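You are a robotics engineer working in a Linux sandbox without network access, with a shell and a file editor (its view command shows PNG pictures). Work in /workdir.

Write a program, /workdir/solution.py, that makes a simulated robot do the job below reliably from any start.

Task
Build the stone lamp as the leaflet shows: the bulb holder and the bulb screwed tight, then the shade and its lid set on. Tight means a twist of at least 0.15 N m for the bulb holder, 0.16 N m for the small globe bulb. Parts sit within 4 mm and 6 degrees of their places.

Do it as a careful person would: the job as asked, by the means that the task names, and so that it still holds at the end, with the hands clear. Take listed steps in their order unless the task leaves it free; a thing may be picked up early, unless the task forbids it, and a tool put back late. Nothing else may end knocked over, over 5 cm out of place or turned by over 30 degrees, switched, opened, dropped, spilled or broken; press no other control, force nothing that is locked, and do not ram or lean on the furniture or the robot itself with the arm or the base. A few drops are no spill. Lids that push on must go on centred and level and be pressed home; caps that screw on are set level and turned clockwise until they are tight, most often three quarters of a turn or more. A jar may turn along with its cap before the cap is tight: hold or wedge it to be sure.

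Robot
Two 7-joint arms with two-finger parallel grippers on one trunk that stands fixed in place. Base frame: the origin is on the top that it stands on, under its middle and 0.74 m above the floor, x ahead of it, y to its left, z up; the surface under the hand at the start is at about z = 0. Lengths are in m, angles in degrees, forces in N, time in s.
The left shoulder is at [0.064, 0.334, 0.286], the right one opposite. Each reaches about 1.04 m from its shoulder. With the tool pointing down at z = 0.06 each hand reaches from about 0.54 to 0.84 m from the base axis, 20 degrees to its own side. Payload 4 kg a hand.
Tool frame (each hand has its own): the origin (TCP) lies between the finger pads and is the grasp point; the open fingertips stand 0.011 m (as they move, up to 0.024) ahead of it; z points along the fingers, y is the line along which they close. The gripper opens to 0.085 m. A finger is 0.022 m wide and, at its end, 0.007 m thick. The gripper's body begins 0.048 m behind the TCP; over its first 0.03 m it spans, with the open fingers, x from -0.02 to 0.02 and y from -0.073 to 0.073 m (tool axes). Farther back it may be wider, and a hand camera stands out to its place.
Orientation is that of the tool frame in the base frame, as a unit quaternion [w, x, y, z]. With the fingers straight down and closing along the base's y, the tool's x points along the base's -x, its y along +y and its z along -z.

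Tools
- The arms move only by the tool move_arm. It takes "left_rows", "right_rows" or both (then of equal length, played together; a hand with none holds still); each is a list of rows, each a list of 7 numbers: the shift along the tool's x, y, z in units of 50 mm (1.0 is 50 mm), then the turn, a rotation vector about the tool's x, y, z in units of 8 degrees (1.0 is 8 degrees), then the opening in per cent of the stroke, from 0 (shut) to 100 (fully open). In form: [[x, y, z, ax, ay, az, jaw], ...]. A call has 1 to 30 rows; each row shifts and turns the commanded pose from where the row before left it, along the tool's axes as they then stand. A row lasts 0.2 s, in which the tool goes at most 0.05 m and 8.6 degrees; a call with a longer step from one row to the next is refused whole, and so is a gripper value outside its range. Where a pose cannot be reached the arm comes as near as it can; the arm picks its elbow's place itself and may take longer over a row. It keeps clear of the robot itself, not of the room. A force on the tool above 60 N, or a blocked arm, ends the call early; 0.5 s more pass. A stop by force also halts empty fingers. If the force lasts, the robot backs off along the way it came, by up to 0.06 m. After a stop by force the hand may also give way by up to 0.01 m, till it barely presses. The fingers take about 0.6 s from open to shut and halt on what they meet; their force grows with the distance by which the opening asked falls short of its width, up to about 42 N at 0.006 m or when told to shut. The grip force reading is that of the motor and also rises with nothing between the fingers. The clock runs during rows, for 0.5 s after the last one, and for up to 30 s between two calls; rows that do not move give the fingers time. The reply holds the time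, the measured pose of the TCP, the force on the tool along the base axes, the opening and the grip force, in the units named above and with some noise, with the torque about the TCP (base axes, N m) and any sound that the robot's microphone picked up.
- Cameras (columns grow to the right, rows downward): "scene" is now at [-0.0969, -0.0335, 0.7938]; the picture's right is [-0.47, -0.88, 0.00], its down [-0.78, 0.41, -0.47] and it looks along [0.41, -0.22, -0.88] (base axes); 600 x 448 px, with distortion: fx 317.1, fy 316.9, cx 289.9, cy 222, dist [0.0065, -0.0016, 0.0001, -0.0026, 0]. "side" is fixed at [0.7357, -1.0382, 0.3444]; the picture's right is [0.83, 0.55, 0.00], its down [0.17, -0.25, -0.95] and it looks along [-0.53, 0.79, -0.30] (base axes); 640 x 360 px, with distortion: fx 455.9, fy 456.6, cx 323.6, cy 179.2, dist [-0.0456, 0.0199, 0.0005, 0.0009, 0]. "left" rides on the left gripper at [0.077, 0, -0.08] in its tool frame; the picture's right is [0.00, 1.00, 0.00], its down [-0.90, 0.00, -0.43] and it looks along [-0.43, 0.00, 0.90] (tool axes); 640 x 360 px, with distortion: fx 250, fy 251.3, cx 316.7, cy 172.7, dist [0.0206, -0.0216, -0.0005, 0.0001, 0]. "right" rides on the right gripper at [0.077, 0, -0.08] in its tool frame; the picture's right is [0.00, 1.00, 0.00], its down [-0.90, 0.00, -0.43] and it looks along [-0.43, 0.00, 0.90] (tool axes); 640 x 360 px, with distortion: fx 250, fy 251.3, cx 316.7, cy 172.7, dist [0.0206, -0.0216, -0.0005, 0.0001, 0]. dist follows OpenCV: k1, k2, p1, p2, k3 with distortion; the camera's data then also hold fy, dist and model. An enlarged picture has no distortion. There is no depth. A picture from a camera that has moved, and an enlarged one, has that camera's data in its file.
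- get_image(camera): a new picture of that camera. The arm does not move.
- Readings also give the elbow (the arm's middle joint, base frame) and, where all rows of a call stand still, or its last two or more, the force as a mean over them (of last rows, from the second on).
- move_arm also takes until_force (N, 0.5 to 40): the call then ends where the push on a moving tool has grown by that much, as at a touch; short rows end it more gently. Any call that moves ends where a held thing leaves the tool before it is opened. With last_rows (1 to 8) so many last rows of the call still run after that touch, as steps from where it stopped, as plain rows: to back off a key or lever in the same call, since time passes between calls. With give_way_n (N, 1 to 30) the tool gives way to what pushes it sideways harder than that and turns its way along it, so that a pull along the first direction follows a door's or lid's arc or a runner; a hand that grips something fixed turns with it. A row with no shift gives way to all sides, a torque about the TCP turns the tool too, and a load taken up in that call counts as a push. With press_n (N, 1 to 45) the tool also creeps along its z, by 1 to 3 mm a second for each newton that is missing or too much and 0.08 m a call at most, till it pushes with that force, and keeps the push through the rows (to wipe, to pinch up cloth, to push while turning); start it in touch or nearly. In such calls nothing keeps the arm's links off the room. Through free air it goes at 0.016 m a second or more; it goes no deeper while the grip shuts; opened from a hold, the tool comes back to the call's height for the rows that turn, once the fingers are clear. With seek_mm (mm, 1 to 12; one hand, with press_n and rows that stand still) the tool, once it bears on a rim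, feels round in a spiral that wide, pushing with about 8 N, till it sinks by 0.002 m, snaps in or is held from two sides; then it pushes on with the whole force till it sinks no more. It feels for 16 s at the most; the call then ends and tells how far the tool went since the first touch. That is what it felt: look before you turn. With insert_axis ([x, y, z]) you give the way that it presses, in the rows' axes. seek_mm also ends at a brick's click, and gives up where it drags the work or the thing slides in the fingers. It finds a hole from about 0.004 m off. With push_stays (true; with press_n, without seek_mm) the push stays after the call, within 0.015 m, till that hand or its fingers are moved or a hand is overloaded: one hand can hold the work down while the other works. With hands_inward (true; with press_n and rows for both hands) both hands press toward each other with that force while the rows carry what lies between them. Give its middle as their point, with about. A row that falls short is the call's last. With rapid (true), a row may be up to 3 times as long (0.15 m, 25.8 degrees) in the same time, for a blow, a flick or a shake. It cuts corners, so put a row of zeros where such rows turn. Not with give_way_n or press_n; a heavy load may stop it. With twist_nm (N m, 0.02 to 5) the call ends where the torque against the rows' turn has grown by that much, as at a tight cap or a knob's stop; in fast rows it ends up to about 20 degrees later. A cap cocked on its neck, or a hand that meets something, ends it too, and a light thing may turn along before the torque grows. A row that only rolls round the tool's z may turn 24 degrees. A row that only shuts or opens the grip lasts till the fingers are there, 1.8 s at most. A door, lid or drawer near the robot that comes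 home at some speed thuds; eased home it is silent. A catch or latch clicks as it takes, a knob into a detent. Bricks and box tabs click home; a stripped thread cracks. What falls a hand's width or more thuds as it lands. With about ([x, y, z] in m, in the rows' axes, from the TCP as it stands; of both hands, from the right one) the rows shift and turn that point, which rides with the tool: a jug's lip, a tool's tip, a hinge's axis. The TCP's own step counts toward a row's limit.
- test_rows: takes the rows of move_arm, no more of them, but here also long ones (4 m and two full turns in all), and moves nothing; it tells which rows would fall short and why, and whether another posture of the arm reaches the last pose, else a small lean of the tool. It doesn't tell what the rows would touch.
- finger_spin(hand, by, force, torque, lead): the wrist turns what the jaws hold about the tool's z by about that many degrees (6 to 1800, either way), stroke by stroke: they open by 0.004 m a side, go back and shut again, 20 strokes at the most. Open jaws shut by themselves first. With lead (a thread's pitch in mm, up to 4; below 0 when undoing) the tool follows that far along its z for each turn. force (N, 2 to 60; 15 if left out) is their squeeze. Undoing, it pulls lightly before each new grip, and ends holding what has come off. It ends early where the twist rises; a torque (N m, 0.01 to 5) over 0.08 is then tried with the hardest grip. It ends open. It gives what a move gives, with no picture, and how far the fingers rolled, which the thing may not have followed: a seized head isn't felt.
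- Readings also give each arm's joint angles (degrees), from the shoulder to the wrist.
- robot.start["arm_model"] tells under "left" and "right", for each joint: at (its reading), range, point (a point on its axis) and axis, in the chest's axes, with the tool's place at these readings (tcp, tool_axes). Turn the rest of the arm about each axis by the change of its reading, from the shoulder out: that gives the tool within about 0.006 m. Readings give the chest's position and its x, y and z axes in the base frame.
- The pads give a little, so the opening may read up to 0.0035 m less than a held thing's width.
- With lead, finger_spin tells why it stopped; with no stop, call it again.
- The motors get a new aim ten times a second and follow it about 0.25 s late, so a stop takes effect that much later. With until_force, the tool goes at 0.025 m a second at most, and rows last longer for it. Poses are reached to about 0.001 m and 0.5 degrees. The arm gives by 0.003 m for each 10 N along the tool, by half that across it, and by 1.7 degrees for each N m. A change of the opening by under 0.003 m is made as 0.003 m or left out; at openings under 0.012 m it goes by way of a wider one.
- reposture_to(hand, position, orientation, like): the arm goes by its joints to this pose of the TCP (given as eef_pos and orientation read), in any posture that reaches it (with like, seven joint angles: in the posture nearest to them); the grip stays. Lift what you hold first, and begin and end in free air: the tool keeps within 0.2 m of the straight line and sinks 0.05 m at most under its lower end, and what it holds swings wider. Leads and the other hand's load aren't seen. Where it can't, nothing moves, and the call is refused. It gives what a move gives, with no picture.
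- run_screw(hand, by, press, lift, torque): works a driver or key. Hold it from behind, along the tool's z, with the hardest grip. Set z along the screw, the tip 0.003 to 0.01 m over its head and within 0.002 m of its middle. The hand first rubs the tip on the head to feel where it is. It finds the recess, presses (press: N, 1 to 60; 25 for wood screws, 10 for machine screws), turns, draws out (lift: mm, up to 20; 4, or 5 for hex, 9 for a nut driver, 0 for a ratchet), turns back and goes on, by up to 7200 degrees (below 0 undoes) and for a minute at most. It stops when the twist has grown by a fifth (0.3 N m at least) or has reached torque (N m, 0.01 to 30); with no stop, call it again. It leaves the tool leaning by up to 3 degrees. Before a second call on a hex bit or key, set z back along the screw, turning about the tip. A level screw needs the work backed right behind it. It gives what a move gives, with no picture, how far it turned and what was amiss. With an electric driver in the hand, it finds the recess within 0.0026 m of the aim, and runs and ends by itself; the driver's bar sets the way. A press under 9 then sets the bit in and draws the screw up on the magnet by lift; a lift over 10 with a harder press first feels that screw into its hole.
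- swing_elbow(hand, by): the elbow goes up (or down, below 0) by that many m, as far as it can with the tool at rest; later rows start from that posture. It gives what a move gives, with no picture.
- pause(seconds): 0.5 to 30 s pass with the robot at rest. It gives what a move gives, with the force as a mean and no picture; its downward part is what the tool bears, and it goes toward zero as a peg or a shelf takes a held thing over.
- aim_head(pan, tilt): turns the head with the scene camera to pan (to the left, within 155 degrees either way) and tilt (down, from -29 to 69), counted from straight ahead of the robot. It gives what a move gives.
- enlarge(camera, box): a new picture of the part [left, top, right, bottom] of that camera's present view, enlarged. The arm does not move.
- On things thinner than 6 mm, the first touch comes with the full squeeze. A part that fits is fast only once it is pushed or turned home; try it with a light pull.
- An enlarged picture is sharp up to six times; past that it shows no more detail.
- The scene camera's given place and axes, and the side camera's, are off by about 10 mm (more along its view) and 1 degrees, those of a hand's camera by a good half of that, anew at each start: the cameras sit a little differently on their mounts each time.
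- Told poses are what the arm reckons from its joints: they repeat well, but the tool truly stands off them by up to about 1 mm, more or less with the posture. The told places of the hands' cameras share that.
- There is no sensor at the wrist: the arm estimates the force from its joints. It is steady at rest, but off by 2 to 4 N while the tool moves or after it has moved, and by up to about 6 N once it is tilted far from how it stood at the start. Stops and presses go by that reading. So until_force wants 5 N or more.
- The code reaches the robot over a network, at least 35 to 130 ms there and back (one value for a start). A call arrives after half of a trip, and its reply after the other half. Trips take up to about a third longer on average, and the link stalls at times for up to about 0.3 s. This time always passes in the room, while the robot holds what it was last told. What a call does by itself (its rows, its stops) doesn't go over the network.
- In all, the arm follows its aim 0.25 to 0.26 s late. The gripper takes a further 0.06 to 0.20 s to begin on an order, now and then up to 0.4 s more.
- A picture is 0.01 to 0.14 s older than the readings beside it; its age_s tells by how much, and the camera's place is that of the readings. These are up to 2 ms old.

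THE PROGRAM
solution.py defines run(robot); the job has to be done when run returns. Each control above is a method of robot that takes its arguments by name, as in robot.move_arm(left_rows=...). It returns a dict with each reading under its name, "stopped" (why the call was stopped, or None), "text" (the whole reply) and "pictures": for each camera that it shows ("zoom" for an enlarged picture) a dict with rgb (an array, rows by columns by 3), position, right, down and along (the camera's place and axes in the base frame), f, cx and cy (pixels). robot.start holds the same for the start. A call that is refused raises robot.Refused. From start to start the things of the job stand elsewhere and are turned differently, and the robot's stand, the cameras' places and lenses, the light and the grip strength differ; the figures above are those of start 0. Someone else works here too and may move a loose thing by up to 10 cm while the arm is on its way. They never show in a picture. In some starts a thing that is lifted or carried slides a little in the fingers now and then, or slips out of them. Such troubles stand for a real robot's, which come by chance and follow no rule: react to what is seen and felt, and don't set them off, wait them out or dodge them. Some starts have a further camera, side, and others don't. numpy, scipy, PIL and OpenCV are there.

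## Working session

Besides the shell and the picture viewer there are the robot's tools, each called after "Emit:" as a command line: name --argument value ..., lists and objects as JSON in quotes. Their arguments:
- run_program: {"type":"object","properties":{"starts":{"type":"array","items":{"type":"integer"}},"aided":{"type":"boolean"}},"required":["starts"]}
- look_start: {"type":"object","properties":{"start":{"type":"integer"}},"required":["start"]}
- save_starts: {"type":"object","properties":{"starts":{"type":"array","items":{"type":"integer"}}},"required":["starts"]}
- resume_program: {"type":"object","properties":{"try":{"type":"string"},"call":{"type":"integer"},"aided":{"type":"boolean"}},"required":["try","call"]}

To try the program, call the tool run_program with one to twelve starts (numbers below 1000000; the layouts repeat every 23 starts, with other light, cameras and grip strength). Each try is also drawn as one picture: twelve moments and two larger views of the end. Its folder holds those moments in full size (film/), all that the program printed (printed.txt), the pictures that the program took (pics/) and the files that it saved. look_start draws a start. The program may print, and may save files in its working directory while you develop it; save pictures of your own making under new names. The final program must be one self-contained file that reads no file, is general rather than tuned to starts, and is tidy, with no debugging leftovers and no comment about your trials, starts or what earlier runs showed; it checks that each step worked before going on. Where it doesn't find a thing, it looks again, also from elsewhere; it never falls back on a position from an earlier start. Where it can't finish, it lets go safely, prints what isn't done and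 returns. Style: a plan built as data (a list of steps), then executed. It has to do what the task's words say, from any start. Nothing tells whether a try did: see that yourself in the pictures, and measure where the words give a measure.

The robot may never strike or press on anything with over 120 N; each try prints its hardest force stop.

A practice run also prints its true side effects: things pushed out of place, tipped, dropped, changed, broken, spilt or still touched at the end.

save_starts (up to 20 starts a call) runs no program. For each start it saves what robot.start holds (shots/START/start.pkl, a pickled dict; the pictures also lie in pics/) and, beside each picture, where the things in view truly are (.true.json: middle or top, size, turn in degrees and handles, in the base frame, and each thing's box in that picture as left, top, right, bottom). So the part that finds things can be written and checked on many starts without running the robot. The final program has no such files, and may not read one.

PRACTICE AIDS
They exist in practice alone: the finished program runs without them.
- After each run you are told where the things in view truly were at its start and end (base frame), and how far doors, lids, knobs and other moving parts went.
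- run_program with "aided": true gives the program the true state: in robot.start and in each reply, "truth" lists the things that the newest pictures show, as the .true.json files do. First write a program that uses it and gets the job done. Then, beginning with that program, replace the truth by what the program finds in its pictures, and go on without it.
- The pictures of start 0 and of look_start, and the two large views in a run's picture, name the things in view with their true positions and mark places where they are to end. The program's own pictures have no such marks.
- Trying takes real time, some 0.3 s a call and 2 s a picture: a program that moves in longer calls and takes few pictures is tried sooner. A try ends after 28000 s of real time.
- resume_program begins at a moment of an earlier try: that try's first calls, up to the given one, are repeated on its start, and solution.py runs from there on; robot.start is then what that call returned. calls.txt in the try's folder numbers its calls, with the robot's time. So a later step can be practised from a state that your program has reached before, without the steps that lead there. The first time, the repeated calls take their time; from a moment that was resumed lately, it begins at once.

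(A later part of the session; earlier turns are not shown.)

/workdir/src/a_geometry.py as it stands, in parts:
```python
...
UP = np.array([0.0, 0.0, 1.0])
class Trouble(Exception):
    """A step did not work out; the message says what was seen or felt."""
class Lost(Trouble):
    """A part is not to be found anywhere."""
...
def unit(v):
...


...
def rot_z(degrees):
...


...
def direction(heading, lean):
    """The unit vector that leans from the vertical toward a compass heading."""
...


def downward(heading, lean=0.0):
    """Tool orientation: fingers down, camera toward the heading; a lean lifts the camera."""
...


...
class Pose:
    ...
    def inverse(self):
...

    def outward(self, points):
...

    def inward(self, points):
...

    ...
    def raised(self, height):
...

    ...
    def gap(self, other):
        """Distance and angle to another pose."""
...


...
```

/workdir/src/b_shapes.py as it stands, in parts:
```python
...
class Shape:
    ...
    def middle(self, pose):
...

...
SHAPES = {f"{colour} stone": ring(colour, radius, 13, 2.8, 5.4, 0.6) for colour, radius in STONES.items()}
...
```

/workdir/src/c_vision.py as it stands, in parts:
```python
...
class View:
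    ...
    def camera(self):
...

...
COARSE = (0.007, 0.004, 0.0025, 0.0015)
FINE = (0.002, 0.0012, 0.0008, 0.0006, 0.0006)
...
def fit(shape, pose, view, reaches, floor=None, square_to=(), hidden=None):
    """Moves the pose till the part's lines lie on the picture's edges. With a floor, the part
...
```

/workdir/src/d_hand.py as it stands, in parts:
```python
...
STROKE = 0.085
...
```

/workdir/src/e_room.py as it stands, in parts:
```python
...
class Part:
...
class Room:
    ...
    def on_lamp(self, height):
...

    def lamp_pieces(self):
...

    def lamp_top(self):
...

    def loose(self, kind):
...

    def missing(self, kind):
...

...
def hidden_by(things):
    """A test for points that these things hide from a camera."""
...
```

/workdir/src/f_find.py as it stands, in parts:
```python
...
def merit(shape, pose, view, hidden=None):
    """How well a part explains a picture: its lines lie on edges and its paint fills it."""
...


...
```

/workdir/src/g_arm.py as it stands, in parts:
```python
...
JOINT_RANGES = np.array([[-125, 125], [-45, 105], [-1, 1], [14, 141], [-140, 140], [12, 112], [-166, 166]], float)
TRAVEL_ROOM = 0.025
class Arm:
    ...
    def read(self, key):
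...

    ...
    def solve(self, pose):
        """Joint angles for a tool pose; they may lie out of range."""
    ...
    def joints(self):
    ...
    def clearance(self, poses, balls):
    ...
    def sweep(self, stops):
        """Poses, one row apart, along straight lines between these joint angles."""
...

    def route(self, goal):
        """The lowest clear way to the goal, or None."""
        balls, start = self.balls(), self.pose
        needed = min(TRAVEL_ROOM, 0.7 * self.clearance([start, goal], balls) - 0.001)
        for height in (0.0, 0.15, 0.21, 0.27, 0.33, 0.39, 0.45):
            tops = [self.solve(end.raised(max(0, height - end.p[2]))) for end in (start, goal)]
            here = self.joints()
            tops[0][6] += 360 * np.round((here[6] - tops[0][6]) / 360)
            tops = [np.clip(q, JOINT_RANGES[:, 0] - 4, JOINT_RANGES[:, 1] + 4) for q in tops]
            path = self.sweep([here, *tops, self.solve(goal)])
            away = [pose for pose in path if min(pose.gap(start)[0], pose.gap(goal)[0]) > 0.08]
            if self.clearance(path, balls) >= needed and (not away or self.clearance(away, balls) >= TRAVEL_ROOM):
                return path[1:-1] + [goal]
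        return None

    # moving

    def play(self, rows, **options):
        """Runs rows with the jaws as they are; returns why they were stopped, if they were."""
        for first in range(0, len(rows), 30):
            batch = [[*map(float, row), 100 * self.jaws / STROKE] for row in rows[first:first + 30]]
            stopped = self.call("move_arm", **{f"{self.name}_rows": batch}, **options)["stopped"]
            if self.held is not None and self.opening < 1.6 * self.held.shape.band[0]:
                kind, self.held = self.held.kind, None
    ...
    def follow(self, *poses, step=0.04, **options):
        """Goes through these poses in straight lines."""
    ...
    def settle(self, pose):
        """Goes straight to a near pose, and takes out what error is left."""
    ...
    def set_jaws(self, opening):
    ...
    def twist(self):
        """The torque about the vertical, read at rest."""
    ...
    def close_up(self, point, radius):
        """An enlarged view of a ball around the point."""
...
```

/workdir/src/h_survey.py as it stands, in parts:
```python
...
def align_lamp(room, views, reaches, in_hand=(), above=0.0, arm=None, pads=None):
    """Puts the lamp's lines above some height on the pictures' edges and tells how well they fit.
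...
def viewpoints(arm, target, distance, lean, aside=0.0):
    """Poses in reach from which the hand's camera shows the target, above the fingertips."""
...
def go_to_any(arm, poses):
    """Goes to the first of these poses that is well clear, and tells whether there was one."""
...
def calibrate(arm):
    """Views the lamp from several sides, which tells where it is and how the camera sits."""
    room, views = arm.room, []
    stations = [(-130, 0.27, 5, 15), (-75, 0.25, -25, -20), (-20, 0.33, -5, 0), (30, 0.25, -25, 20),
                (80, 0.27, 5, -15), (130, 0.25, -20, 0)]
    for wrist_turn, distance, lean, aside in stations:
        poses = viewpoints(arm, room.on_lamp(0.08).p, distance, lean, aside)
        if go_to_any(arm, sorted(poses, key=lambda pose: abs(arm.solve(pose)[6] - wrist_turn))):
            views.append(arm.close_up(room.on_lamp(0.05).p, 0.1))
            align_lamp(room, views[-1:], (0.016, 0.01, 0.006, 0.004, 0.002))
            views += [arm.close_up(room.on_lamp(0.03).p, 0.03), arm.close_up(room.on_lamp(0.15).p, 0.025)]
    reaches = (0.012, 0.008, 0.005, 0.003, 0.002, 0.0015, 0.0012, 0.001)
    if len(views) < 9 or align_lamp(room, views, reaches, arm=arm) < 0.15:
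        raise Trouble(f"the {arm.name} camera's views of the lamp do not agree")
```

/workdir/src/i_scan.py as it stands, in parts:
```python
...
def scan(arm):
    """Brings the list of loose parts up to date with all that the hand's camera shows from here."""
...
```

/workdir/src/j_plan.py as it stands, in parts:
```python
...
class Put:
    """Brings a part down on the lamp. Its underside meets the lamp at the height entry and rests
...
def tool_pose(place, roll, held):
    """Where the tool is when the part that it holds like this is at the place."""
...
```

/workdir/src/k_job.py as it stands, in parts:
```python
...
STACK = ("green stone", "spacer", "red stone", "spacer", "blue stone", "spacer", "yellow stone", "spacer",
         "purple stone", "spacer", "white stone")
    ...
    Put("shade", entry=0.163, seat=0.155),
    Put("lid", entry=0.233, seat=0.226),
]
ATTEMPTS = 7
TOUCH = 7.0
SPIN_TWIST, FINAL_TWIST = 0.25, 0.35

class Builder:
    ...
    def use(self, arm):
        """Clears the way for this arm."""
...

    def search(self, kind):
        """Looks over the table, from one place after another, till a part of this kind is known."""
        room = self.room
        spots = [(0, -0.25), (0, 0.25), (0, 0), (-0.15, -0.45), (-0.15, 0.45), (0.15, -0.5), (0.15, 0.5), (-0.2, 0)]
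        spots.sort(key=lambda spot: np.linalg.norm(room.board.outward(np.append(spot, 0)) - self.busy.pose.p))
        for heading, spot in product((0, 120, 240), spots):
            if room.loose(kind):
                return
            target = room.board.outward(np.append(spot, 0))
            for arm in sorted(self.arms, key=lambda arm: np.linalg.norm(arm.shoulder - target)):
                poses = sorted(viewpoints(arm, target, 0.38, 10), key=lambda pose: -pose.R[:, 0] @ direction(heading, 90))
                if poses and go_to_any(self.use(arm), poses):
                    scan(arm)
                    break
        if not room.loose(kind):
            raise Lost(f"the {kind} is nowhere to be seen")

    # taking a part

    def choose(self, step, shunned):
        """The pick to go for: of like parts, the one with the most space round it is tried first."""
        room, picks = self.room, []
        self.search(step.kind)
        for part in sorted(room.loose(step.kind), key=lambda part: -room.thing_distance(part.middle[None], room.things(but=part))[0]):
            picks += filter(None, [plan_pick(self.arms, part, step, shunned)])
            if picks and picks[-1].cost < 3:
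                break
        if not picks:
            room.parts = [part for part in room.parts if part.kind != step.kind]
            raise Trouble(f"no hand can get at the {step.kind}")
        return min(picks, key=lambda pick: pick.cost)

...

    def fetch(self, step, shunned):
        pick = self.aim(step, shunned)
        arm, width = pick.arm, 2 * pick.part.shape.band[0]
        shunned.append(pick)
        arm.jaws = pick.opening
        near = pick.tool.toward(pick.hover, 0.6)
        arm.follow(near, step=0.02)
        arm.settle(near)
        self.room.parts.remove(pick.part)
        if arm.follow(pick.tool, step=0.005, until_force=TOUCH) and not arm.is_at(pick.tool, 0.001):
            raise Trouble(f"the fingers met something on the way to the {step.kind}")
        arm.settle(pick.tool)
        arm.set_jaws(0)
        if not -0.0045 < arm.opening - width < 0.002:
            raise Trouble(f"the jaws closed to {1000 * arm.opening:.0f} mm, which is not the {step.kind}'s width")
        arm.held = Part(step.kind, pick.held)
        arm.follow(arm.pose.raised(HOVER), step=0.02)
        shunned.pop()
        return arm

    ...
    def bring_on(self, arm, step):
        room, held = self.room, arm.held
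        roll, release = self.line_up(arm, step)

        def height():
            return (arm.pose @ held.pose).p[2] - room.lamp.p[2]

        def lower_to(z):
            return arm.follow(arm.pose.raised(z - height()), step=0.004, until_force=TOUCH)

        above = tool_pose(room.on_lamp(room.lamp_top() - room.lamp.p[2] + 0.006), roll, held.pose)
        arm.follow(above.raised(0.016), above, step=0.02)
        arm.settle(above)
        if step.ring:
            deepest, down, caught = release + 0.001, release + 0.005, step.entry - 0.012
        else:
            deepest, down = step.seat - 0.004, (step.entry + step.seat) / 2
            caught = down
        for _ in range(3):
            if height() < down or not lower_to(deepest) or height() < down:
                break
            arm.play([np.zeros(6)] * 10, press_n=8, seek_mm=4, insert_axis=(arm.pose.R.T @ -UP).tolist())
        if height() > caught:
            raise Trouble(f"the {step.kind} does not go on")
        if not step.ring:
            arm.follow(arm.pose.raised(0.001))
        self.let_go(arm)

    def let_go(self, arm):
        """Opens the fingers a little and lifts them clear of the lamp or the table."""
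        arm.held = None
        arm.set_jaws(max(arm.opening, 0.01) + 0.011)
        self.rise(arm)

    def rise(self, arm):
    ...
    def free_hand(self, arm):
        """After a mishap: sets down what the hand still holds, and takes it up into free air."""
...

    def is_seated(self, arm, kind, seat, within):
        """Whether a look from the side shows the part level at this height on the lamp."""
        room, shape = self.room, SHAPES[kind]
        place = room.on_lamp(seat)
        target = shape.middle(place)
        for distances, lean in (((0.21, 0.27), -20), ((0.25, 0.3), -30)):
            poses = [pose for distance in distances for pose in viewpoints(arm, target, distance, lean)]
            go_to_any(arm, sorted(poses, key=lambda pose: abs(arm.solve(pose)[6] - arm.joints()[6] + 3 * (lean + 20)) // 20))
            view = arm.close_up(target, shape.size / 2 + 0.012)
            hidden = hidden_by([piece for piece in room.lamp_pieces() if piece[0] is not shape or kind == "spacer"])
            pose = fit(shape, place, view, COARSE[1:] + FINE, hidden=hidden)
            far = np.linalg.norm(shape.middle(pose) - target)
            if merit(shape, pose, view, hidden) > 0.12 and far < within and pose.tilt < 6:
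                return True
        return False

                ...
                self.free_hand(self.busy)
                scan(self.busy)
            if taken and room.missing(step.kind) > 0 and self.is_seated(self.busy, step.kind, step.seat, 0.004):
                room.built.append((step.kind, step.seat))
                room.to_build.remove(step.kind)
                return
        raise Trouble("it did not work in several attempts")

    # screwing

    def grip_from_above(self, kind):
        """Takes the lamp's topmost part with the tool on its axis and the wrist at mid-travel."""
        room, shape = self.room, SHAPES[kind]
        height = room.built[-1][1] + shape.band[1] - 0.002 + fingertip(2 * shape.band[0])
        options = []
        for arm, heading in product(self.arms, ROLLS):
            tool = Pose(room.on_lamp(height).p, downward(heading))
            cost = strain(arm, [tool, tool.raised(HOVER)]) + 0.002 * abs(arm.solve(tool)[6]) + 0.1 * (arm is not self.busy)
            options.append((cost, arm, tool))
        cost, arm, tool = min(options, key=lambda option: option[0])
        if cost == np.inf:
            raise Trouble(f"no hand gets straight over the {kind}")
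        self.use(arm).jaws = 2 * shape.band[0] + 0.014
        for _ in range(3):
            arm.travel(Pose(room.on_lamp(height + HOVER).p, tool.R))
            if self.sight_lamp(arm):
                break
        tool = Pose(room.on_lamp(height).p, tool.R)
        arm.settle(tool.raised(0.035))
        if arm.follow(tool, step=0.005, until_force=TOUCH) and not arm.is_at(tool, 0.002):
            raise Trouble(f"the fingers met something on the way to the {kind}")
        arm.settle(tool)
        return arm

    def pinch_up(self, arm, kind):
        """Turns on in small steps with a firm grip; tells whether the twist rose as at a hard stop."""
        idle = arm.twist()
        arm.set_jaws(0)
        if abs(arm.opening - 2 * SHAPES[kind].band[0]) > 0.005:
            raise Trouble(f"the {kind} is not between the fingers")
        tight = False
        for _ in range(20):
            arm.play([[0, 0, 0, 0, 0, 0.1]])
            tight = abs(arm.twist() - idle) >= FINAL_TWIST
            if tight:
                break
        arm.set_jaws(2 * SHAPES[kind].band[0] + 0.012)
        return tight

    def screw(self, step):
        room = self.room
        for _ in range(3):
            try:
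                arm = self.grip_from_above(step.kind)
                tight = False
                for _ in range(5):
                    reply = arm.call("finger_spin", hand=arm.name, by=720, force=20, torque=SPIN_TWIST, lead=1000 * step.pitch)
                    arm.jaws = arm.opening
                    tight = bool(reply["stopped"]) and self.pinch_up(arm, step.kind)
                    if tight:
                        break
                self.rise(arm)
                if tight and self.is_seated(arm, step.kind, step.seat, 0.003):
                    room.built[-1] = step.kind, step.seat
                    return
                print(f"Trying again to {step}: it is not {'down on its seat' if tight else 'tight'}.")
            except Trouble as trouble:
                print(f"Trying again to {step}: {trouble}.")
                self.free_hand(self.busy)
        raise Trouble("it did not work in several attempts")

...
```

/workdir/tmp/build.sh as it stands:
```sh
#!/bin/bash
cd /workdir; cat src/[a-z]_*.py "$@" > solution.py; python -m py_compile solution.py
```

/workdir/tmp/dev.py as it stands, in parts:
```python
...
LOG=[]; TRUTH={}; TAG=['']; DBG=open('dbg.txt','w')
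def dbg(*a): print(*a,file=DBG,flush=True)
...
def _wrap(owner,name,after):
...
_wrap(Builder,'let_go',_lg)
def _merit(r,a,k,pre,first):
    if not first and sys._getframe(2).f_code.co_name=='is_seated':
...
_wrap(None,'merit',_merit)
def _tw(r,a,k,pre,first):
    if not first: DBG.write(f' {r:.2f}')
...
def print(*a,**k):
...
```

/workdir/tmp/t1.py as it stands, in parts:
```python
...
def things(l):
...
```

```bash
cd /workdir && python3 - <<'E'
import re
s=open('src/h_survey.py').read()
s=s.replace('''    reaches = (0.012, 0.008, 0.005, 0.003, 0.002, 0.0015, 0.0012, 0.001)
    if len(views) < 9 or align_lamp(room, views, reaches, arm=arm) < 0.15:
        raise Trouble(f"the {arm.name} camera's views of the lamp do not agree")
''','''    if len(views) < 9 or align_lamp(room, views, (0.012, 0.008, 0.005, 0.003, 0.002, 0.0015), arm=arm) < 0.1:
        raise Trouble(f"the {arm.name} camera's views of the lamp do not agree")
    align_lamp(room, views, (0.0025, 0.0018, 0.0012, 0.001), arm=arm, pads=arm.view())
''')
open('src/h_survey.py','w').write(s)

s=open('src/g_arm.py').read()
old=s[s.index('    def route(self, goal):'):s.index('    # moving')]
new='''    def route(self, goal):
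        """The lowest way to the goal with room to spare, else the roomiest that will do, else None."""
        balls, start, here = self.balls(), self.pose, self.joints()
        ends = [(end, 0.7 * self.clearance([end], balls) - 0.001) for end in (start, goal)]
        best, most = None, -0.6 * TRAVEL_ROOM
        for height in (0.0, 0.15, 0.21, 0.27, 0.33, 0.39, 0.45):
            tops = [self.solve(end.raised(max(0, height - end.p[2]))) for end in (start, goal)]
            tops[0][6] += 360 * np.round((here[6] - tops[0][6]) / 360)
            tops = [np.clip(q, JOINT_RANGES[:, 0] - 4, JOINT_RANGES[:, 1] + 4) for q in tops]
            path = self.sweep([here, *tops, self.solve(goal)])
            gaps = np.min(self.gaps(path, balls, self.room.things()), axis=0).reshape(len(path), -1).min(axis=1)
            wanted = np.array([min(TRAVEL_ROOM, *(gap + 0.15 * pose.gap(end)[0] for end, gap in ends)) for pose in path])
            spare = np.min(gaps - wanted)
            if spare > most and np.all(gaps >= np.minimum(wanted, 0.4 * wanted)):
                best, most = path[1:-1] + [goal], spare
                if spare >= 0:
                    break
        return best

'''
s=s.replace(old,new)
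open('src/g_arm.py','w').write(s)

s=open('src/k_job.py').read()
s=s.replace('Put("lid", entry=0.233, seat=0.226)','Put("lid", entry=0.2333, seat=0.2303)')
old=s[s.index('    def search(self, kind):'):s.index('    # taking a part')]
new='''    def search(self, kind, count=1):
        """Looks over the table, from one place after another, till so many parts of this kind are
        known; tells whether they are."""
        room = self.room
        spots = [(0, -0.25), (0, 0.25), (0, 0), (-0.15, -0.45), (-0.15, 0.45), (0.15, -0.5), (0.15, 0.5), (-0.2, 0)]
        spots.sort(key=lambda spot: np.linalg.norm(room.board.outward(np.append(spot, 0)) - self.busy.pose.p))
        for heading, spot in product((0, 120, 240), spots):
            if len(room.loose(kind)) >= count:
                break
            target = room.board.outward(np.append(spot, 0))
            for arm in sorted(self.arms, key=lambda arm: np.linalg.norm(arm.shoulder - target)):
                poses = sorted(viewpoints(arm, target, 0.38, 10), key=lambda pose: -pose.R[:, 0] @ direction(heading, 90))
                if poses and go_to_any(self.use(arm), poses):
                    scan(arm)
                    break
        return len(room.loose(kind)) >= count

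'''
s=s.replace(old,new)
s=s.replace('''        self.search(step.kind)
        for part in sorted''','''        if not self.search(step.kind):
            raise Lost(f"the {step.kind} is nowhere to be seen")
        for part in sorted''')
old=s[s.index('        if step.ring:\n            deepest'):s.index('    def let_go(self, arm):')]
new='''        def feel_in():
            arm.play([np.zeros(6)] * 10, press_n=8, seek_mm=4, insert_axis=(arm.pose.R.T @ -UP).tolist())

        if step.ring:
            for _ in range(3):
                if not lower_to(release + 0.001) or height() < max(release + 0.006, step.entry - 0.03):
                    break
                feel_in()
            caught = height() < step.entry - 0.012
        else:
            lower_to(step.seat - 0.005)
            for _ in range(2):
                if height() > step.entry - max(0.0035, 0.6 * (step.entry - step.seat)):
                    feel_in()
            caught = height() < step.seat + 0.0035
        if not caught:
            raise Trouble(f"the {step.kind} does not go on")
        if not step.ring:
            arm.follow(arm.pose.raised(0.001))
        self.let_go(arm)

'''
s=s.replace(old,new).replace('''        arm.settle(above)
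        def feel_in():
            arm.play([np.zeros(6)] * 10, press_n=8, seek_mm=4, insert_axis=(arm.pose.R.T @ -UP).tolist())

''','''        arm.settle(above)
''').replace('''        above = tool_pose(room.on_lamp(room.lamp_top()''','''        def feel_in():
            arm.play([np.zeros(6)] * 10, press_n=8, seek_mm=4, insert_axis=(arm.pose.R.T @ -UP).tolist())

        above = tool_pose(room.on_lamp(room.lamp_top()''')
old=s[s.index('    def is_seated(self'):s.index('    # screwing')]
new='''    def inspect(self, kind, seat):
        """Looks at the lamp from the side and tells whether the part is seated, askew or absent."""
        room, arm, shape = self.room, self.busy, SHAPES[kind]
        place, verdict, ring = room.on_lamp(seat), ABSENT, kind in STACK
        target = shape.middle(place)
        hidden = hidden_by([piece for piece in room.lamp_pieces() if ring or piece[0] is not shape])
        for lean, swing in ((-20, 0), (-30, 50)) if ring else ((-50, 0), (-40, 50), (-20, -50)):
            poses = [pose for distance in (0.21, 0.27) for pose in viewpoints(arm, target, distance, lean)]
            wrist = arm.joints()[6] + swing
            if not go_to_any(arm, sorted(poses, key=lambda pose: abs(arm.solve(pose)[6] - wrist) // 20)):
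                continue
            view = arm.close_up(target, shape.size / 2 + 0.012)
            starts = [(place, FINE), (place, COARSE[1:] + FINE)] + [(place.raised(0.007), COARSE + FINE)] * (not ring)
            pose = max((fit(shape, start, view, reaches, hidden=hidden) for start, reaches in starts),
                       key=lambda pose: merit(shape, pose, view, hidden))
            if merit(shape, pose, view, hidden) > 0.13:
                off = np.linalg.norm(np.cross(shape.middle(pose) - target, unit(target - view.camera.p)))
                if off < 0.0033 and (ring or pose.tilt < 4.5):
                    return SEATED
                verdict = ASKEW
        return verdict

    def lift_off(self, step):
        """Takes a part that sits askew off the lamp again."""
        self.room.built.append((step.kind, step.seat + 0.004))
        try:
            arm = self.grip_from_above(step.kind, 0.024)
            place = self.room.lamp_pieces()[-1][1]
        finally:
            self.room.built.pop()
        self.close_on(arm, step.kind, arm.pose.inverse() @ Pose(place.p, rot_z(arm.heading)))
        self.rise(arm)
        return arm

    def put(self, step):
        room, shunned, verdict = self.room, [], ABSENT
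        for _ in range(ATTEMPTS):
            taken = felt_on = False
            try:
                arm = self.lift_off(step) if verdict is ASKEW and not step.ring else self.fetch(step, shunned)
                taken = True
                self.bring_on(arm, step)
                felt_on = True
            except Lost:
                raise
            except Trouble as trouble:
                print(f"Trying again to {step}: {trouble}.")
                self.free_hand(self.busy)
                scan(self.busy)
            if (taken or verdict is ASKEW) and room.missing(step.kind) > 0:
                verdict = self.inspect(step.kind, step.seat)
                if verdict is ABSENT or verdict is ASKEW and step.ring:
                    found = self.search(step.kind, room.to_build.count(step.kind))
                    verdict = SEATED if step.ring and not found and (felt_on or verdict is ASKEW) else ABSENT
                if verdict is SEATED:
                    room.built.append((step.kind, step.seat))
                    room.to_build.remove(step.kind)
                    return
                print(f"Trying again to {step}: it is {verdict}.")
            else:
                verdict = ABSENT
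        raise Trouble("it did not work in several attempts")

'''
s=s.replace(old,new)
s=s.replace('''        arm.set_jaws(0)
        if not -0.0045 < arm.opening - width < 0.002:
            raise Trouble(f"the jaws closed to {1000 * arm.opening:.0f} mm, which is not the {step.kind}'s width")
        arm.held = Part(step.kind, pick.held)
        arm.follow''','''        self.close_on(arm, step.kind, pick.held)
        arm.follow''').replace("        arm, width = pick.arm, 2 * pick.part.shape.band[0]\n","        arm = pick.arm\n")
s=s.replace('''    def fetch(self, step, shunned):''','''    def close_on(self, arm, kind, held):
        arm.set_jaws(0)
        if not -0.0045 < arm.opening - 2 * SHAPES[kind].band[0] < 0.002:
            raise Trouble(f"the jaws closed to {1000 * arm.opening:.0f} mm, which is not the {kind}'s width")
        arm.held = Part(kind, held)

    def fetch(self, step, shunned):''')
s=s.replace("arm.pose.inverse() @ Pose(place.p, rot_z(arm.heading))","Pose(arm.pose.inward(place.p), downward(0).T)")
s=s.replace('def grip_from_above(self, kind):','def grip_from_above(self, kind, spare=0.014):').replace('self.use(arm).jaws = 2 * shape.band[0] + 0.014','self.use(arm).jaws = min(2 * shape.band[0] + spare, STROKE)')
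s=s.replace('''            tight = abs(arm.twist() - idle) >= FINAL_TWIST
            if tight:
                break
''','''            tight = abs(arm.twist() - idle) >= FINAL_TWIST
            if tight:
                arm.play([[0, 0, 0, 0, 0, 0.1]] * 3)
                break
''')
s=s.replace("if tight and self.is_seated(arm, step.kind, step.seat, 0.003):","if tight and self.inspect(step.kind, step.seat) is SEATED:")
s=s.replace('TOUCH = 7.0\n','SEATED, ASKEW, ABSENT = "seated", "askew", "not on the lamp"\nTOUCH = 7.0\n')
open('src/k_job.py','w').write(s)

s=open('tmp/dev.py').read()
old=s[s.index("def _merit("):s.index("def _tw(")]
new='''def _insp(r,a,k,pre,first):
    if not first: dbg('   inspect pic',len(LOG)-1,r,INSP); INSP.clear()
INSP=[]
_wrap(Builder,'inspect',_insp)
def _merit(r,a,k,pre,first):
    if not first and sys._getframe(2).f_code.co_name=='inspect':
        L=sys._getframe(2).f_locals; d=a[0].middle(a[1])-L['target']; ray=unit(L['target']-a[2].camera.p)
        INSP.append(f"m{r:.2f} off{1e3*np.linalg.norm(np.cross(d,ray)):.1f} dz{1e3*(d-ray*(d@ray))[2]:.1f} tilt{a[1].tilt:.1f}")
_wrap(None,'merit',_merit)
'''
s=s.replace(old,new)
open('tmp/dev.py','w').write(s)
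E
grep -n "def bring_on" -A42 src/k_job.py; tmp/build.sh tmp/dev.py
```

```text
193:    def bring_on(self, arm, step):
194-        room, held = self.room, arm.held
195-        roll, release = self.line_up(arm, step)
196-
197-        def height():
198-            return (arm.pose @ held.pose).p[2] - room.lamp.p[2]
199-
200-        def lower_to(z):
201-            return arm.follow(arm.pose.raised(z - height()), step=0.004, until_force=TOUCH)
202-
203-        def feel_in():
204-            arm.play([np.zeros(6)] * 10, press_n=8, seek_mm=4, insert_axis=(arm.pose.R.T @ -UP).tolist())
205-
206-        above = tool_pose(room.on_lamp(room.lamp_top() - room.lamp.p[2] + 0.006), roll, held.pose)
207-        arm.follow(above.raised(0.016), above, step=0.02)
208-        arm.settle(above)
209-        if step.ring:
210-            for _ in range(3):
211-                if not lower_to(release + 0.001) or height() < max(release + 0.006, step.entry - 0.03):
212-                    break
213-                feel_in()
214-            caught = height() < step.entry - 0.012
215-        else:
216-            lower_to(step.seat - 0.005)
217-            for _ in range(2):
218-                if height() > step.entry - max(0.0035, 0.6 * (step.entry - step.seat)):
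219-                    feel_in()
220-            caught = height() < step.seat + 0.0035
221-        if not caught:
222-            raise Trouble(f"the {step.kind} does not go on")
223-        if not step.ring:
224-            arm.follow(arm.pose.raised(0.001))
225-        self.let_go(arm)
226-
227-    def let_go(self, arm):
228-        """Opens the fingers a little and lifts them clear of the lamp or the table."""
229-        arm.held = None
230-        arm.set_jaws(max(arm.opening, 0.01) + 0.011)
231-        self.rise(arm)
232-
233-    def rise(self, arm):
234-        points = arm.pose.outward(arm.balls()[:, :3])
235-        by_lamp = np.hypot(*(points - self.room.lamp.p)[:, :2].T).min() < 0.035
```

```bash
cd /workdir && python3 - <<'E'
s=open('src/k_job.py').read()
s=s.replace('''            for _ in range(2):
                if height() > step.entry - max(0.0035, 0.6 * (step.entry - step.seat)):
                    feel_in()
            caught = height() < step.seat + 0.0035
''','''            for short in (0.0012, 0.0025, 0.0025):
                if height() > step.seat + short:
                    feel_in()
            caught = height() < step.seat + 0.004
''')
open('src/k_job.py','w').write(s)
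E
tmp/build.sh tmp/dev.py; python3 -m pyflakes solution.py 2>/dev/null | head
```

```text
(no output)
```

Emit:
run_program --starts '[0,1,2]'

```text
start 0: the program ran to its end; ended at 1270 s after 768 calls; force stops 0; side effects: none; picture: runs/027_start0/film.png
truly, at the start (base frame, m): green stone disc middle [0.409, -0.009, 0.019], turned -180.0 degrees; brass spacer middle [0.458, -0.504, 0.017], turned -87.0 degrees; red stone disc middle [0.304, 0.035, 0.019], turned -160.0 degrees; brass spacer middle [0.417, -0.529, 0.017], turned 83.0 degrees; blue stone disc middle [0.28, -0.363, 0.019], turned -167.0 degrees; brass spacer middle [0.501, -0.466, 0.017], turned -122.0 degrees; yellow stone disc middle [0.322, 0.14, 0.007], turned -10.0 degrees; brass spacer middle [0.398, -0.421, 0.017], turned 121.0 degrees; purple stone disc middle [0.475, -0.084, 0.019], turned -130.0 degrees; brass spacer middle [0.358, -0.632, 0.005], turned 119.0 degrees; white stone disc middle [0.239, -0.046, 0.014], turned 131.0 degrees; amber lamp shade middle [0.375, -0.344, 0.051], turned 177.0 degrees; brass shade lid middle [0.503, -0.595, 0.026], turned -30.0 degrees; bulb holder middle [0.302, -0.454, 0.03], turned 170.0 degrees; small globe bulb middle [0.431, -0.6, 0.025], turned -3.0 degrees; lamp leaflet middle [0.627, -0.03, 0.133], turned -90.0 degrees
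truly, at the end (base frame, m): green stone disc middle [0.345, -0.214, 0.047], turned 175.0 degrees; brass spacer middle [0.345, -0.215, 0.146], turned -82.0 degrees; red stone disc middle [0.346, -0.215, 0.069], turned 145.0 degrees; brass spacer middle [0.346, -0.214, 0.124], turned 106.0 degrees; blue stone disc middle [0.345, -0.214, 0.091], turned 178.0 degrees; brass spacer middle [0.345, -0.214, 0.102], turned -109.0 degrees; yellow stone disc middle [0.345, -0.214, 0.113], turned -43.0 degrees; brass spacer middle [0.345, -0.215, 0.08], turned 123.0 degrees; purple stone disc middle [0.345, -0.214, 0.135], turned 176.0 degrees; brass spacer middle [0.345, -0.214, 0.058], turned 149.0 degrees; white stone disc middle [0.345, -0.214, 0.157], turned 14.0 degrees; amber lamp shade middle [0.345, -0.216, 0.205], turned -152.0 degrees; brass shade lid middle [0.345, -0.216, 0.256], turned 30.0 degrees; bulb holder middle [0.345, -0.215, 0.181], turned 119.0 degrees; small globe bulb middle [0.345, -0.215, 0.213], turned 122.0 degrees
Trying again to screw the holder tight: it is not tight.
cpu 59 t 1269.8 pics 148 calls 620 built 15

start 1: the program ran to its end; ended at 1008 s after 533 calls; force stops 0; side effects: none; picture: runs/027_start1/film.png
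truly, at the start (base frame, m): green stone disc middle [0.34, 0.485, 0.019], turned -90.0 degrees; brass spacer middle [0.354, 0.044, 0.017], turned 75.0 degrees; red stone disc middle [0.373, 0.605, 0.019], turned -52.0 degrees; brass spacer middle [0.31, 0.192, 0.017], turned 123.0 degrees; blue stone disc middle [0.164, 0.415, 0.019], turned -150.0 degrees; brass spacer middle [0.375, 0.19, 0.017], turned 139.0 degrees; yellow stone disc middle [0.164, 0.493, 0.019], turned -177.0 degrees; brass spacer middle [0.36, -0.168, 0.005], turned 47.0 degrees; purple stone disc middle [0.367, 0.397, 0.019], turned 100.0 degrees; brass spacer middle [0.257, 0.185, 0.017], turned 128.0 degrees; white stone disc middle [0.264, 0.478, 0.019], turned 119.0 degrees; amber lamp shade middle [0.39, 0.118, 0.051], turned -11.0 degrees; brass shade lid middle [0.426, -0.099, 0.021], turned -77.0 degrees; bulb holder middle [0.192, 0.005, 0.03], turned -45.0 degrees; small globe bulb middle [0.253, 0.098, 0.025], turned 36.0 degrees; lamp leaflet middle [0.532, 0.46, 0.133], turned -90.0 degrees
truly, at the end (base frame, m): green stone disc middle [0.246, 0.282, 0.047], turned -34.0 degrees; brass spacer middle [0.246, 0.282, 0.08], turned 100.0 degrees; red stone disc middle [0.246, 0.282, 0.069], turned -178.0 degrees; brass spacer middle [0.245, 0.282, 0.102], turned 117.0 degrees; blue stone disc middle [0.246, 0.281, 0.091], turned 173.0 degrees; brass spacer middle [0.246, 0.282, 0.124], turned 147.0 degrees; yellow stone disc middle [0.246, 0.281, 0.113], turned 101.0 degrees; brass spacer middle [0.245, 0.282, 0.058], turned 59.0 degrees; purple stone disc middle [0.246, 0.281, 0.135], turned 105.0 degrees; brass spacer middle [0.246, 0.281, 0.146], turned 119.0 degrees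; white stone disc middle [0.245, 0.282, 0.157], turned 79.0 degrees; amber lamp shade middle [0.246, 0.281, 0.205], turned 19.0 degrees; brass shade lid middle [0.246, 0.281, 0.256], turned -49.0 degrees; bulb holder middle [0.246, 0.282, 0.181], turned -151.0 degrees; small globe bulb middle [0.246, 0.282, 0.213], turned 82.0 degrees
truly, parts that move: iron heat dial turns from 0 (shut) to 270 (open) degrees: 0 at the start, 0 to 0 on the way, 0 at the end
Trying again to put the yellow stone on: there is no clear way for the right hand.
cpu 71 t 1008.3 pics 148 calls 385 built 15

start 2: the program ran to its end; ended at 1155 s after 596 calls; force stops 0; side effects: none; picture: runs/027_start2/film.png
truly, at the start (base frame, m): green stone disc middle [0.38, 0.431, 0.019], turned -167.0 degrees; brass spacer middle [0.357, 0.072, 0.017], turned -112.0 degrees; red stone disc middle [0.227, 0.635, 0.013], turned 173.0 degrees; brass spacer middle [0.275, 0.163, 0.017], turned -165.0 degrees; blue stone disc middle [0.16, 0.456, 0.019], turned -177.0 degrees; brass spacer middle [0.357, 0.009, 0.017], turned 91.0 degrees; yellow stone disc middle [0.361, 0.584, 0.019], turned -95.0 degrees; brass spacer middle [0.392, 0.177, 0.017], turned -49.0 degrees; purple stone disc middle [0.386, 0.293, 0.019], turned -9.0 degrees; brass spacer middle [0.352, 0.233, 0.017], turned 121.0 degrees; white stone disc middle [0.141, 0.566, 0.015], turned -153.0 degrees; amber lamp shade middle [0.286, -0.152, 0.039], turned -168.0 degrees; brass shade lid middle [0.287, 0.064, 0.026], turned 89.0 degrees; bulb holder middle [0.2, 0.074, 0.03], turned 105.0 degrees; small globe bulb middle [0.226, -0.029, 0.031], turned 48.0 degrees; lamp leaflet middle [0.527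, 0.47, 0.133], turned -90.0 degrees
truly, at the end (base frame, m): green stone disc middle [0.245, 0.285, 0.047], turned -79.0 degrees; brass spacer middle [0.245, 0.284, 0.146], turned -86.0 degrees; red stone disc middle [0.245, 0.285, 0.069], turned -174.0 degrees; brass spacer middle [0.245, 0.285, 0.08], turned -113.0 degrees; blue stone disc middle [0.245, 0.285, 0.091], turned 167.0 degrees; brass spacer middle [0.245, 0.285, 0.102], turned 125.0 degrees; yellow stone disc middle [0.244, 0.285, 0.113], turned 172.0 degrees; brass spacer middle [0.244, 0.285, 0.058], turned -51.0 degrees; purple stone disc middle [0.245, 0.284, 0.135], turned 3.0 degrees; brass spacer middle [0.245, 0.285, 0.124], turned 134.0 degrees; white stone disc middle [0.245, 0.285, 0.157], turned 80.0 degrees; amber lamp shade middle [0.244, 0.284, 0.205], turned -109.0 degrees; brass shade lid middle [0.245, 0.284, 0.256], turned 134.0 degrees; bulb holder middle [0.245, 0.285, 0.181], turned -9.0 degrees; small globe bulb middle [0.245, 0.285, 0.213], turned 174.0 degrees
truly, parts that move: iron heat dial turns from 0 (shut) to 270 (open) degrees: 0 at the start, 0 to 0 on the way, 0 at the end
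Trying again to put the bulb on: it is not on the lamp.
Trying again to put the bulb on: the bulb does not sit in the fingers as it was taken.
cpu 73 t 1154.8 pics 169 calls 427 built 15
```

```bash
cd /workdir; sed -n '/^11 holder/,$p' runs/027_start0/dbg.txt | cut -c1-330; echo; sed -n '/^12 bulb/,/^13 shade/p' runs/027_start2/dbg.txt | cut -c1-250; grep -h "moved.*lean" runs/027_start*/dbg.txt | awk '{print $6,$7,$8,$9}' | tr '\n' ' '
```

```text
11 holder right pic 124 at [302.4, -454.0, 30.1] tilt 0 score 0.57 lean -15.0 slant 15 cost 0.34 slack 16
   grip pic 125 open 27.5 moved [0.2, 0.5, -0.1] lean -13.9
   lamp pic 126 moved [0.4, -0.2] score 0.57
   ! right move_arm ['until_force'] 556.2 stopped in row 4 (right hand): the force on the tool changed by as muc  [348.3, -214.8, 206.3] 
   release z 156.0 F [ 2.8 -0.2 -1.8]
   inspect pic 127 seated ['m0.44 off0.8 dz-0.5 tilt0.2']
## 128 Done: put the holder on.
   lamp pic 128 moved [0.4, 0.1] score 0.36
   ! right finger_spin ['hand', 'by', 'force', 'torque', 'lead'] 704.8 the twist at the wrist rose to the torque asked for  [345.2, -215.2, 200.7] 27.0
 0.06 0.22 0.21 0.17 0.15 0.18 0.14 0.18 0.20 0.22 0.22 0.23 0.27 0.24 0.17 0.22 0.27 0.28 0.26 0.20 0.24   ! right finger_spin ['hand', 'by', 'force', 'torque', 'lead'] 755.6 the twist at the wrist rose to the torque asked for  [344.9, -214.7, 200.8] 1.0
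 -0.09 0.03 0.09 0.04 0.08 0.08 0.01 0.02 0.07 0.07 0.04 0.06 0.14 0.12 0.08 0.02 0.03 0.00 -0.05 -0.01 0.00   ! right finger_spin ['hand', 'by', 'force', 'torque', 'lead'] 806.5 the twist at the wrist rose to the torque asked for  [344.9, -214.4, 200.6] 
 0.14 0.31 0.30 0.30 0.20 0.23 0.19 0.23 0.23 0.18 0.20 0.20 0.19 0.25 0.16 0.23 0.27 0.23 0.26 0.26 0.23## 129 Trying again to screw the holder tight: it is not tight.
   lamp pic 129 moved [1.1, 0.5] score 0.28
   ! right finger_spin ['hand', 'by', 'force', 'torque', 'lead'] 867.5 the twist at the wrist rose to the torque asked for  [347.1, -213.9, 205.9] 
 0.15 0.24 0.27 0.29 0.31 0.31 0.32 0.27 0.26 0.27 0.30 0.32 0.42 0.46 0.44 0.43 0.38 0.44 0.37 0.32 0.28   ! right finger_spin ['hand', 'by', 'force', 'torque', 'lead'] 918.9 the twist at the wrist rose to the torque asked for  [347.6, -214.4, 205.7] 1.0
 0.00 0.16 0.18 0.18 0.21 0.18 0.16 0.11 0.15 0.19 0.33 0.26 0.25 0.33 0.24 0.27 0.22 0.25 0.25 0.23 0.22   ! right finger_spin ['hand', 'by', 'force', 'torque', 'lead'] 970.8 the twist at the wrist rose to the torque asked for  [347.5, -215.0, 205.9] 1.0
 0.15 0.26 0.24 0.30 0.30 0.28 0.32 0.30 0.25 0.31 0.32 0.34 0.37 0.46 0.46 0.48 0.52   inspect pic 130 seated ['m0.47 off2.4 dz-1.1 tilt0.1']
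## 131 Done: screw the holder tight.
12 bulb right pic 132 at [430.9, -600.6, 26.2] tilt 75 score 0.43 lean -32.0 slant 43 cost 0.79 slack 18
   grip pic 133 open 32.5 moved [2.5, -0.6, -0.6] lean -35.2
   lamp pic 134 moved [-2.2, 0.8] score 0.39
   ! right move_arm ['until_force'] 1037.3 stopped in row 6 (right hand): the force on the tool changed by as muc  [339.8, -208.2, 247.8] 
   release z 180.8 F [0.4 1.3 5.5]
   inspect pic 135 seated ['m0.56 off1.7 dz1.6 tilt3.2']
## 136 Done: put the bulb on.
   lamp pic 136 moved [-0.5, -0.6] score 0.54
   ! right finger_spin ['hand', 'by', 'force', 'torque', 'lead'] 1167.2 the twist at the wrist rose to the torque asked for  [345.7, -213.4, 240.8] 343.0
 -0.16 -0.09 -0.02 0.05 0.06 0.07 0.10 0.14 0.26   inspect pic 137 seated ['m0.70 off1.0 dz0.9 tilt0.4']
## 138 Done: screw the bulb tight.
13 shade right pic 139 at [375.2, -343.4, 51.0] tilt 0 score 0.49 lean 0.0 slant 0 cost 0.17 slack 12
   grip pic 140 open 58.0 moved [-1.5, 0.3, 1.1] lean 1.0
   lamp pic 141 moved [1.0, -0.1] score 0.81
   ! right move_arm ['until_force'] 1215.8 stopped in row 22 (right hand): the force on the tool changed by as mu  [345.8, -213.6, 241.5] 
   release z 153.7 F [2.5 3.1 5.8]
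   inspect pic 142 seated ['m0.45 off1.0 dz-0.8 tilt0.2']
## 143 Done: put the shade on.
14 lid right pic 144 at [503.3, -594.7, 26.0] tilt 0 score 0.64 lean 0.0 slant 0 cost 0.39 slack 33
   grip pic 145 open 15.9 moved [-1.2, 0.5, 1.0] lean 0.6
   lamp pic 146 moved [-0.9, -1.6] score 0.5
   ! right move_arm ['until_force'] 1260.9 stopped in row 4 (right hand): the force on the tool changed by as muc  [345.9, -216.9, 282.0] 
   release z 230.3 F [-0.7  0.6 -1.7]
   inspect pic 147 seated ['m0.30 off1.0 dz-0.7 tilt0.6']
## 148 Done: put the lid on.

12 bulb right pic 130 at [221.1, -30.6, 27.5] tilt 82 score 0.23 lean 45.0 slant 39 cost 0.93 slack 32
   grip pic 131 open 33.2 moved [5.3, -0.1, -5.2] lean 44.7
   lamp pic 132 moved [-0.6, -0.1] score 0.31
   grip pic 133 open 33.2 moved [-0.1, -0.0, -0.5] lean 44.8
   lamp pic 134 moved [-0.1, -0.2] score 0.33
   ! right move_arm ['until_force'] 776.6 stopped in row 4 (right hand): the force on the tool changed by as muc  [247.5, 273.8, 247.0] 
   ! right move_arm ['press_n', 'seek_mm', 'insert_axis'] 817.3 stopped in row 10 (right hand): it sank and bears again, or is held fr  [267.3, 263.4, 227.5] 
   release z 171.7 F [0.2 1.  0. ]
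   ! right move_arm [] 820.2 None thud [266.2, 264.0, 261.6] 
   inspect pic 137 not on the lamp ['m-0.02 off1.3 dz-1.1 tilt1.2', 'm-0.02 off4.6 dz3.8 tilt6.3', 'm-0.04 off2.9 dz1.3 tilt3.7']
## 140 Trying again to put the bulb on: it is not on the lamp.
12 bulb right pic 141 at [353.1, 204.5, 26.2] tilt 74 score 0.4 lean -60.0 slant 21 cost 0.97 slack 20
   grip pic 142 open 32.8 moved [1.2, 0.1, -3.9] lean -65.6
   lamp pic 143 moved [1.8, -0.9] score 0.39
   grip pic 144 open 32.8 moved [2.6, 0.0, -2.5] lean -68.1
   lamp pic 145 moved [0.7, -0.1] score 0.4
## 147 Trying again to put the bulb on: the bulb does not sit in the fingers as it was taken.
   ! right move_arm ['until_force'] 875.8 stopped in row 13 (right hand): the force on the tool changed by as mu  [356.2, -6.6, 50.3] 
   release z 11.1 F [ 0.5 -0.3  0.2]
12 bulb left pic 150 at [365.8, -8.9, 26.6] tilt 77 score 0.42 lean -45.0 slant 32 cost 0.79 slack 18
   grip pic 151 open 32.3 moved [4.4, -1.9, -0.6] lean -49.5
   lamp pic 152 moved [-0.4, 0.3] score 0.14
   grip pic 153 open 32.3 moved [0.1, -0.3, -0.1] lean -50.3
   lamp pic 154 moved [0.4, -0.4] score 0.13
   ! left move_arm ['until_force'] 912.8 stopped in row 4 (left hand): the force on the tool changed by as much  [252.7, 295.3, 254.6] 
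   ! left move_arm ['press_n', 'seek_mm', 'insert_axis'] 924.5 stopped in row 10 (left hand): it sank and bears again, or is held fro  [249.9, 297.8, 247.3] 
   release z 182.1 F [-2.3  0.   0.8]
   inspect pic 156 seated ['m0.58 off4.3 dz1.9 tilt0.8', 'm0.22 off1.6 dz0.1 tilt0.8']
## 157 Done: put the bulb on.
   lamp pic 157 moved [-0.1, 0.4] score 0.21
   ! left finger_spin ['hand', 'by', 'force', 'torque', 'lead'] 1041.6 the twist at the wrist rose to the torque asked for  [245.3, 284.1, 240.7] 341.0
 -0.05 0.06 0.22 0.23 0.24 0.08 0.10 0.10 0.24 0.30   inspect pic 158 seated ['m0.55 off3.0 dz0.7 tilt0.7']
## 159 Done: screw the bulb tight.
13 shade left pic 160 at [285.4, -151.9, 39.0] tilt 0 score 0.48 lean 0.0 slant 0 cost 0.2 slack 37
moved [-0.9, -0.8, 0.6] moved [0.2, 0.1, 0.0] moved [-0.7, -0.6, -0.1] moved [0.6, 0.1, -0.2] moved [-0.2, -0.6, 0.6] moved [-0.5, 0.4, 0.3] moved [-0.5, 0.0, -0.7] moved [1.1, 0.2, -0.3] moved [-1.1, -0.1, 0.2] moved [0.1, 0.3, 0.4] moved [0.1, 0.8, 0.1] moved [-1.0, -0.7, -0.0] moved [0.3, 0.6, -0.6] moved [0.4, 0.0, -2.7] moved [0.0, -0.3, -0.3] moved [0.2, 0.5, -0.1] moved [2.5, -0.6, -0.6] moved [-1.5, 0.3, 1.1] moved [-1.2, 0.5, 1.0] moved [-0.2, 0.6, 0.9] moved [-0.1, 0.3, -0.5] moved [-2.0, 0.3, 0.6] moved [-1.1, 0.4, 0.6] moved [0.7, 0.6, -0.4] moved [-0.8, -0.0, 0.6] moved [-0.4, 0.5, 0.4] moved [-0.5, 0.2, 0.7] moved [-1.6, 0.9, 0.7] moved [-0.7, -0.0, 0.4] moved [-0.7, 0.4, 1.0] moved [0.4, 0.2, -1.2] moved [1.4, -0.7, -0.6] moved [-3.0, 0.9, 1.5] moved [0.1, -0.1, -0.1] moved [-1.2, 0.8, 0.2] moved [-0.1, -0.4, -0.5] moved [-0.3, -0.5, 1.0] moved [-0.3, -0.6, -0.5] moved [-1.1, 0.9, -0.0] moved [-0.1, -0.2, 0.3] moved [-0.8, 0.0, 0.7] moved [1.9, 0.1, 0.0] moved [-1.7, 0.4, 0.5] moved [-0.9, -0.2, 0.6] moved [-1.1, 0.4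, 1.4] moved [-0.7, -1.6, -1.9] moved [0.3, -0.8, 0.1] moved [-0.9, 0.6, -0.5] moved [5.3, -0.1, -5.2] moved [-0.1, -0.0, -0.5] moved [1.2, 0.1, -3.9] moved [2.6, 0.0, -2.5] moved [4.4, -1.9, -0.6] moved [0.1, -0.3, -0.1] moved [-2.3, -0.2, 0.9] moved [-1.7, 0.1, 0.2] 
```

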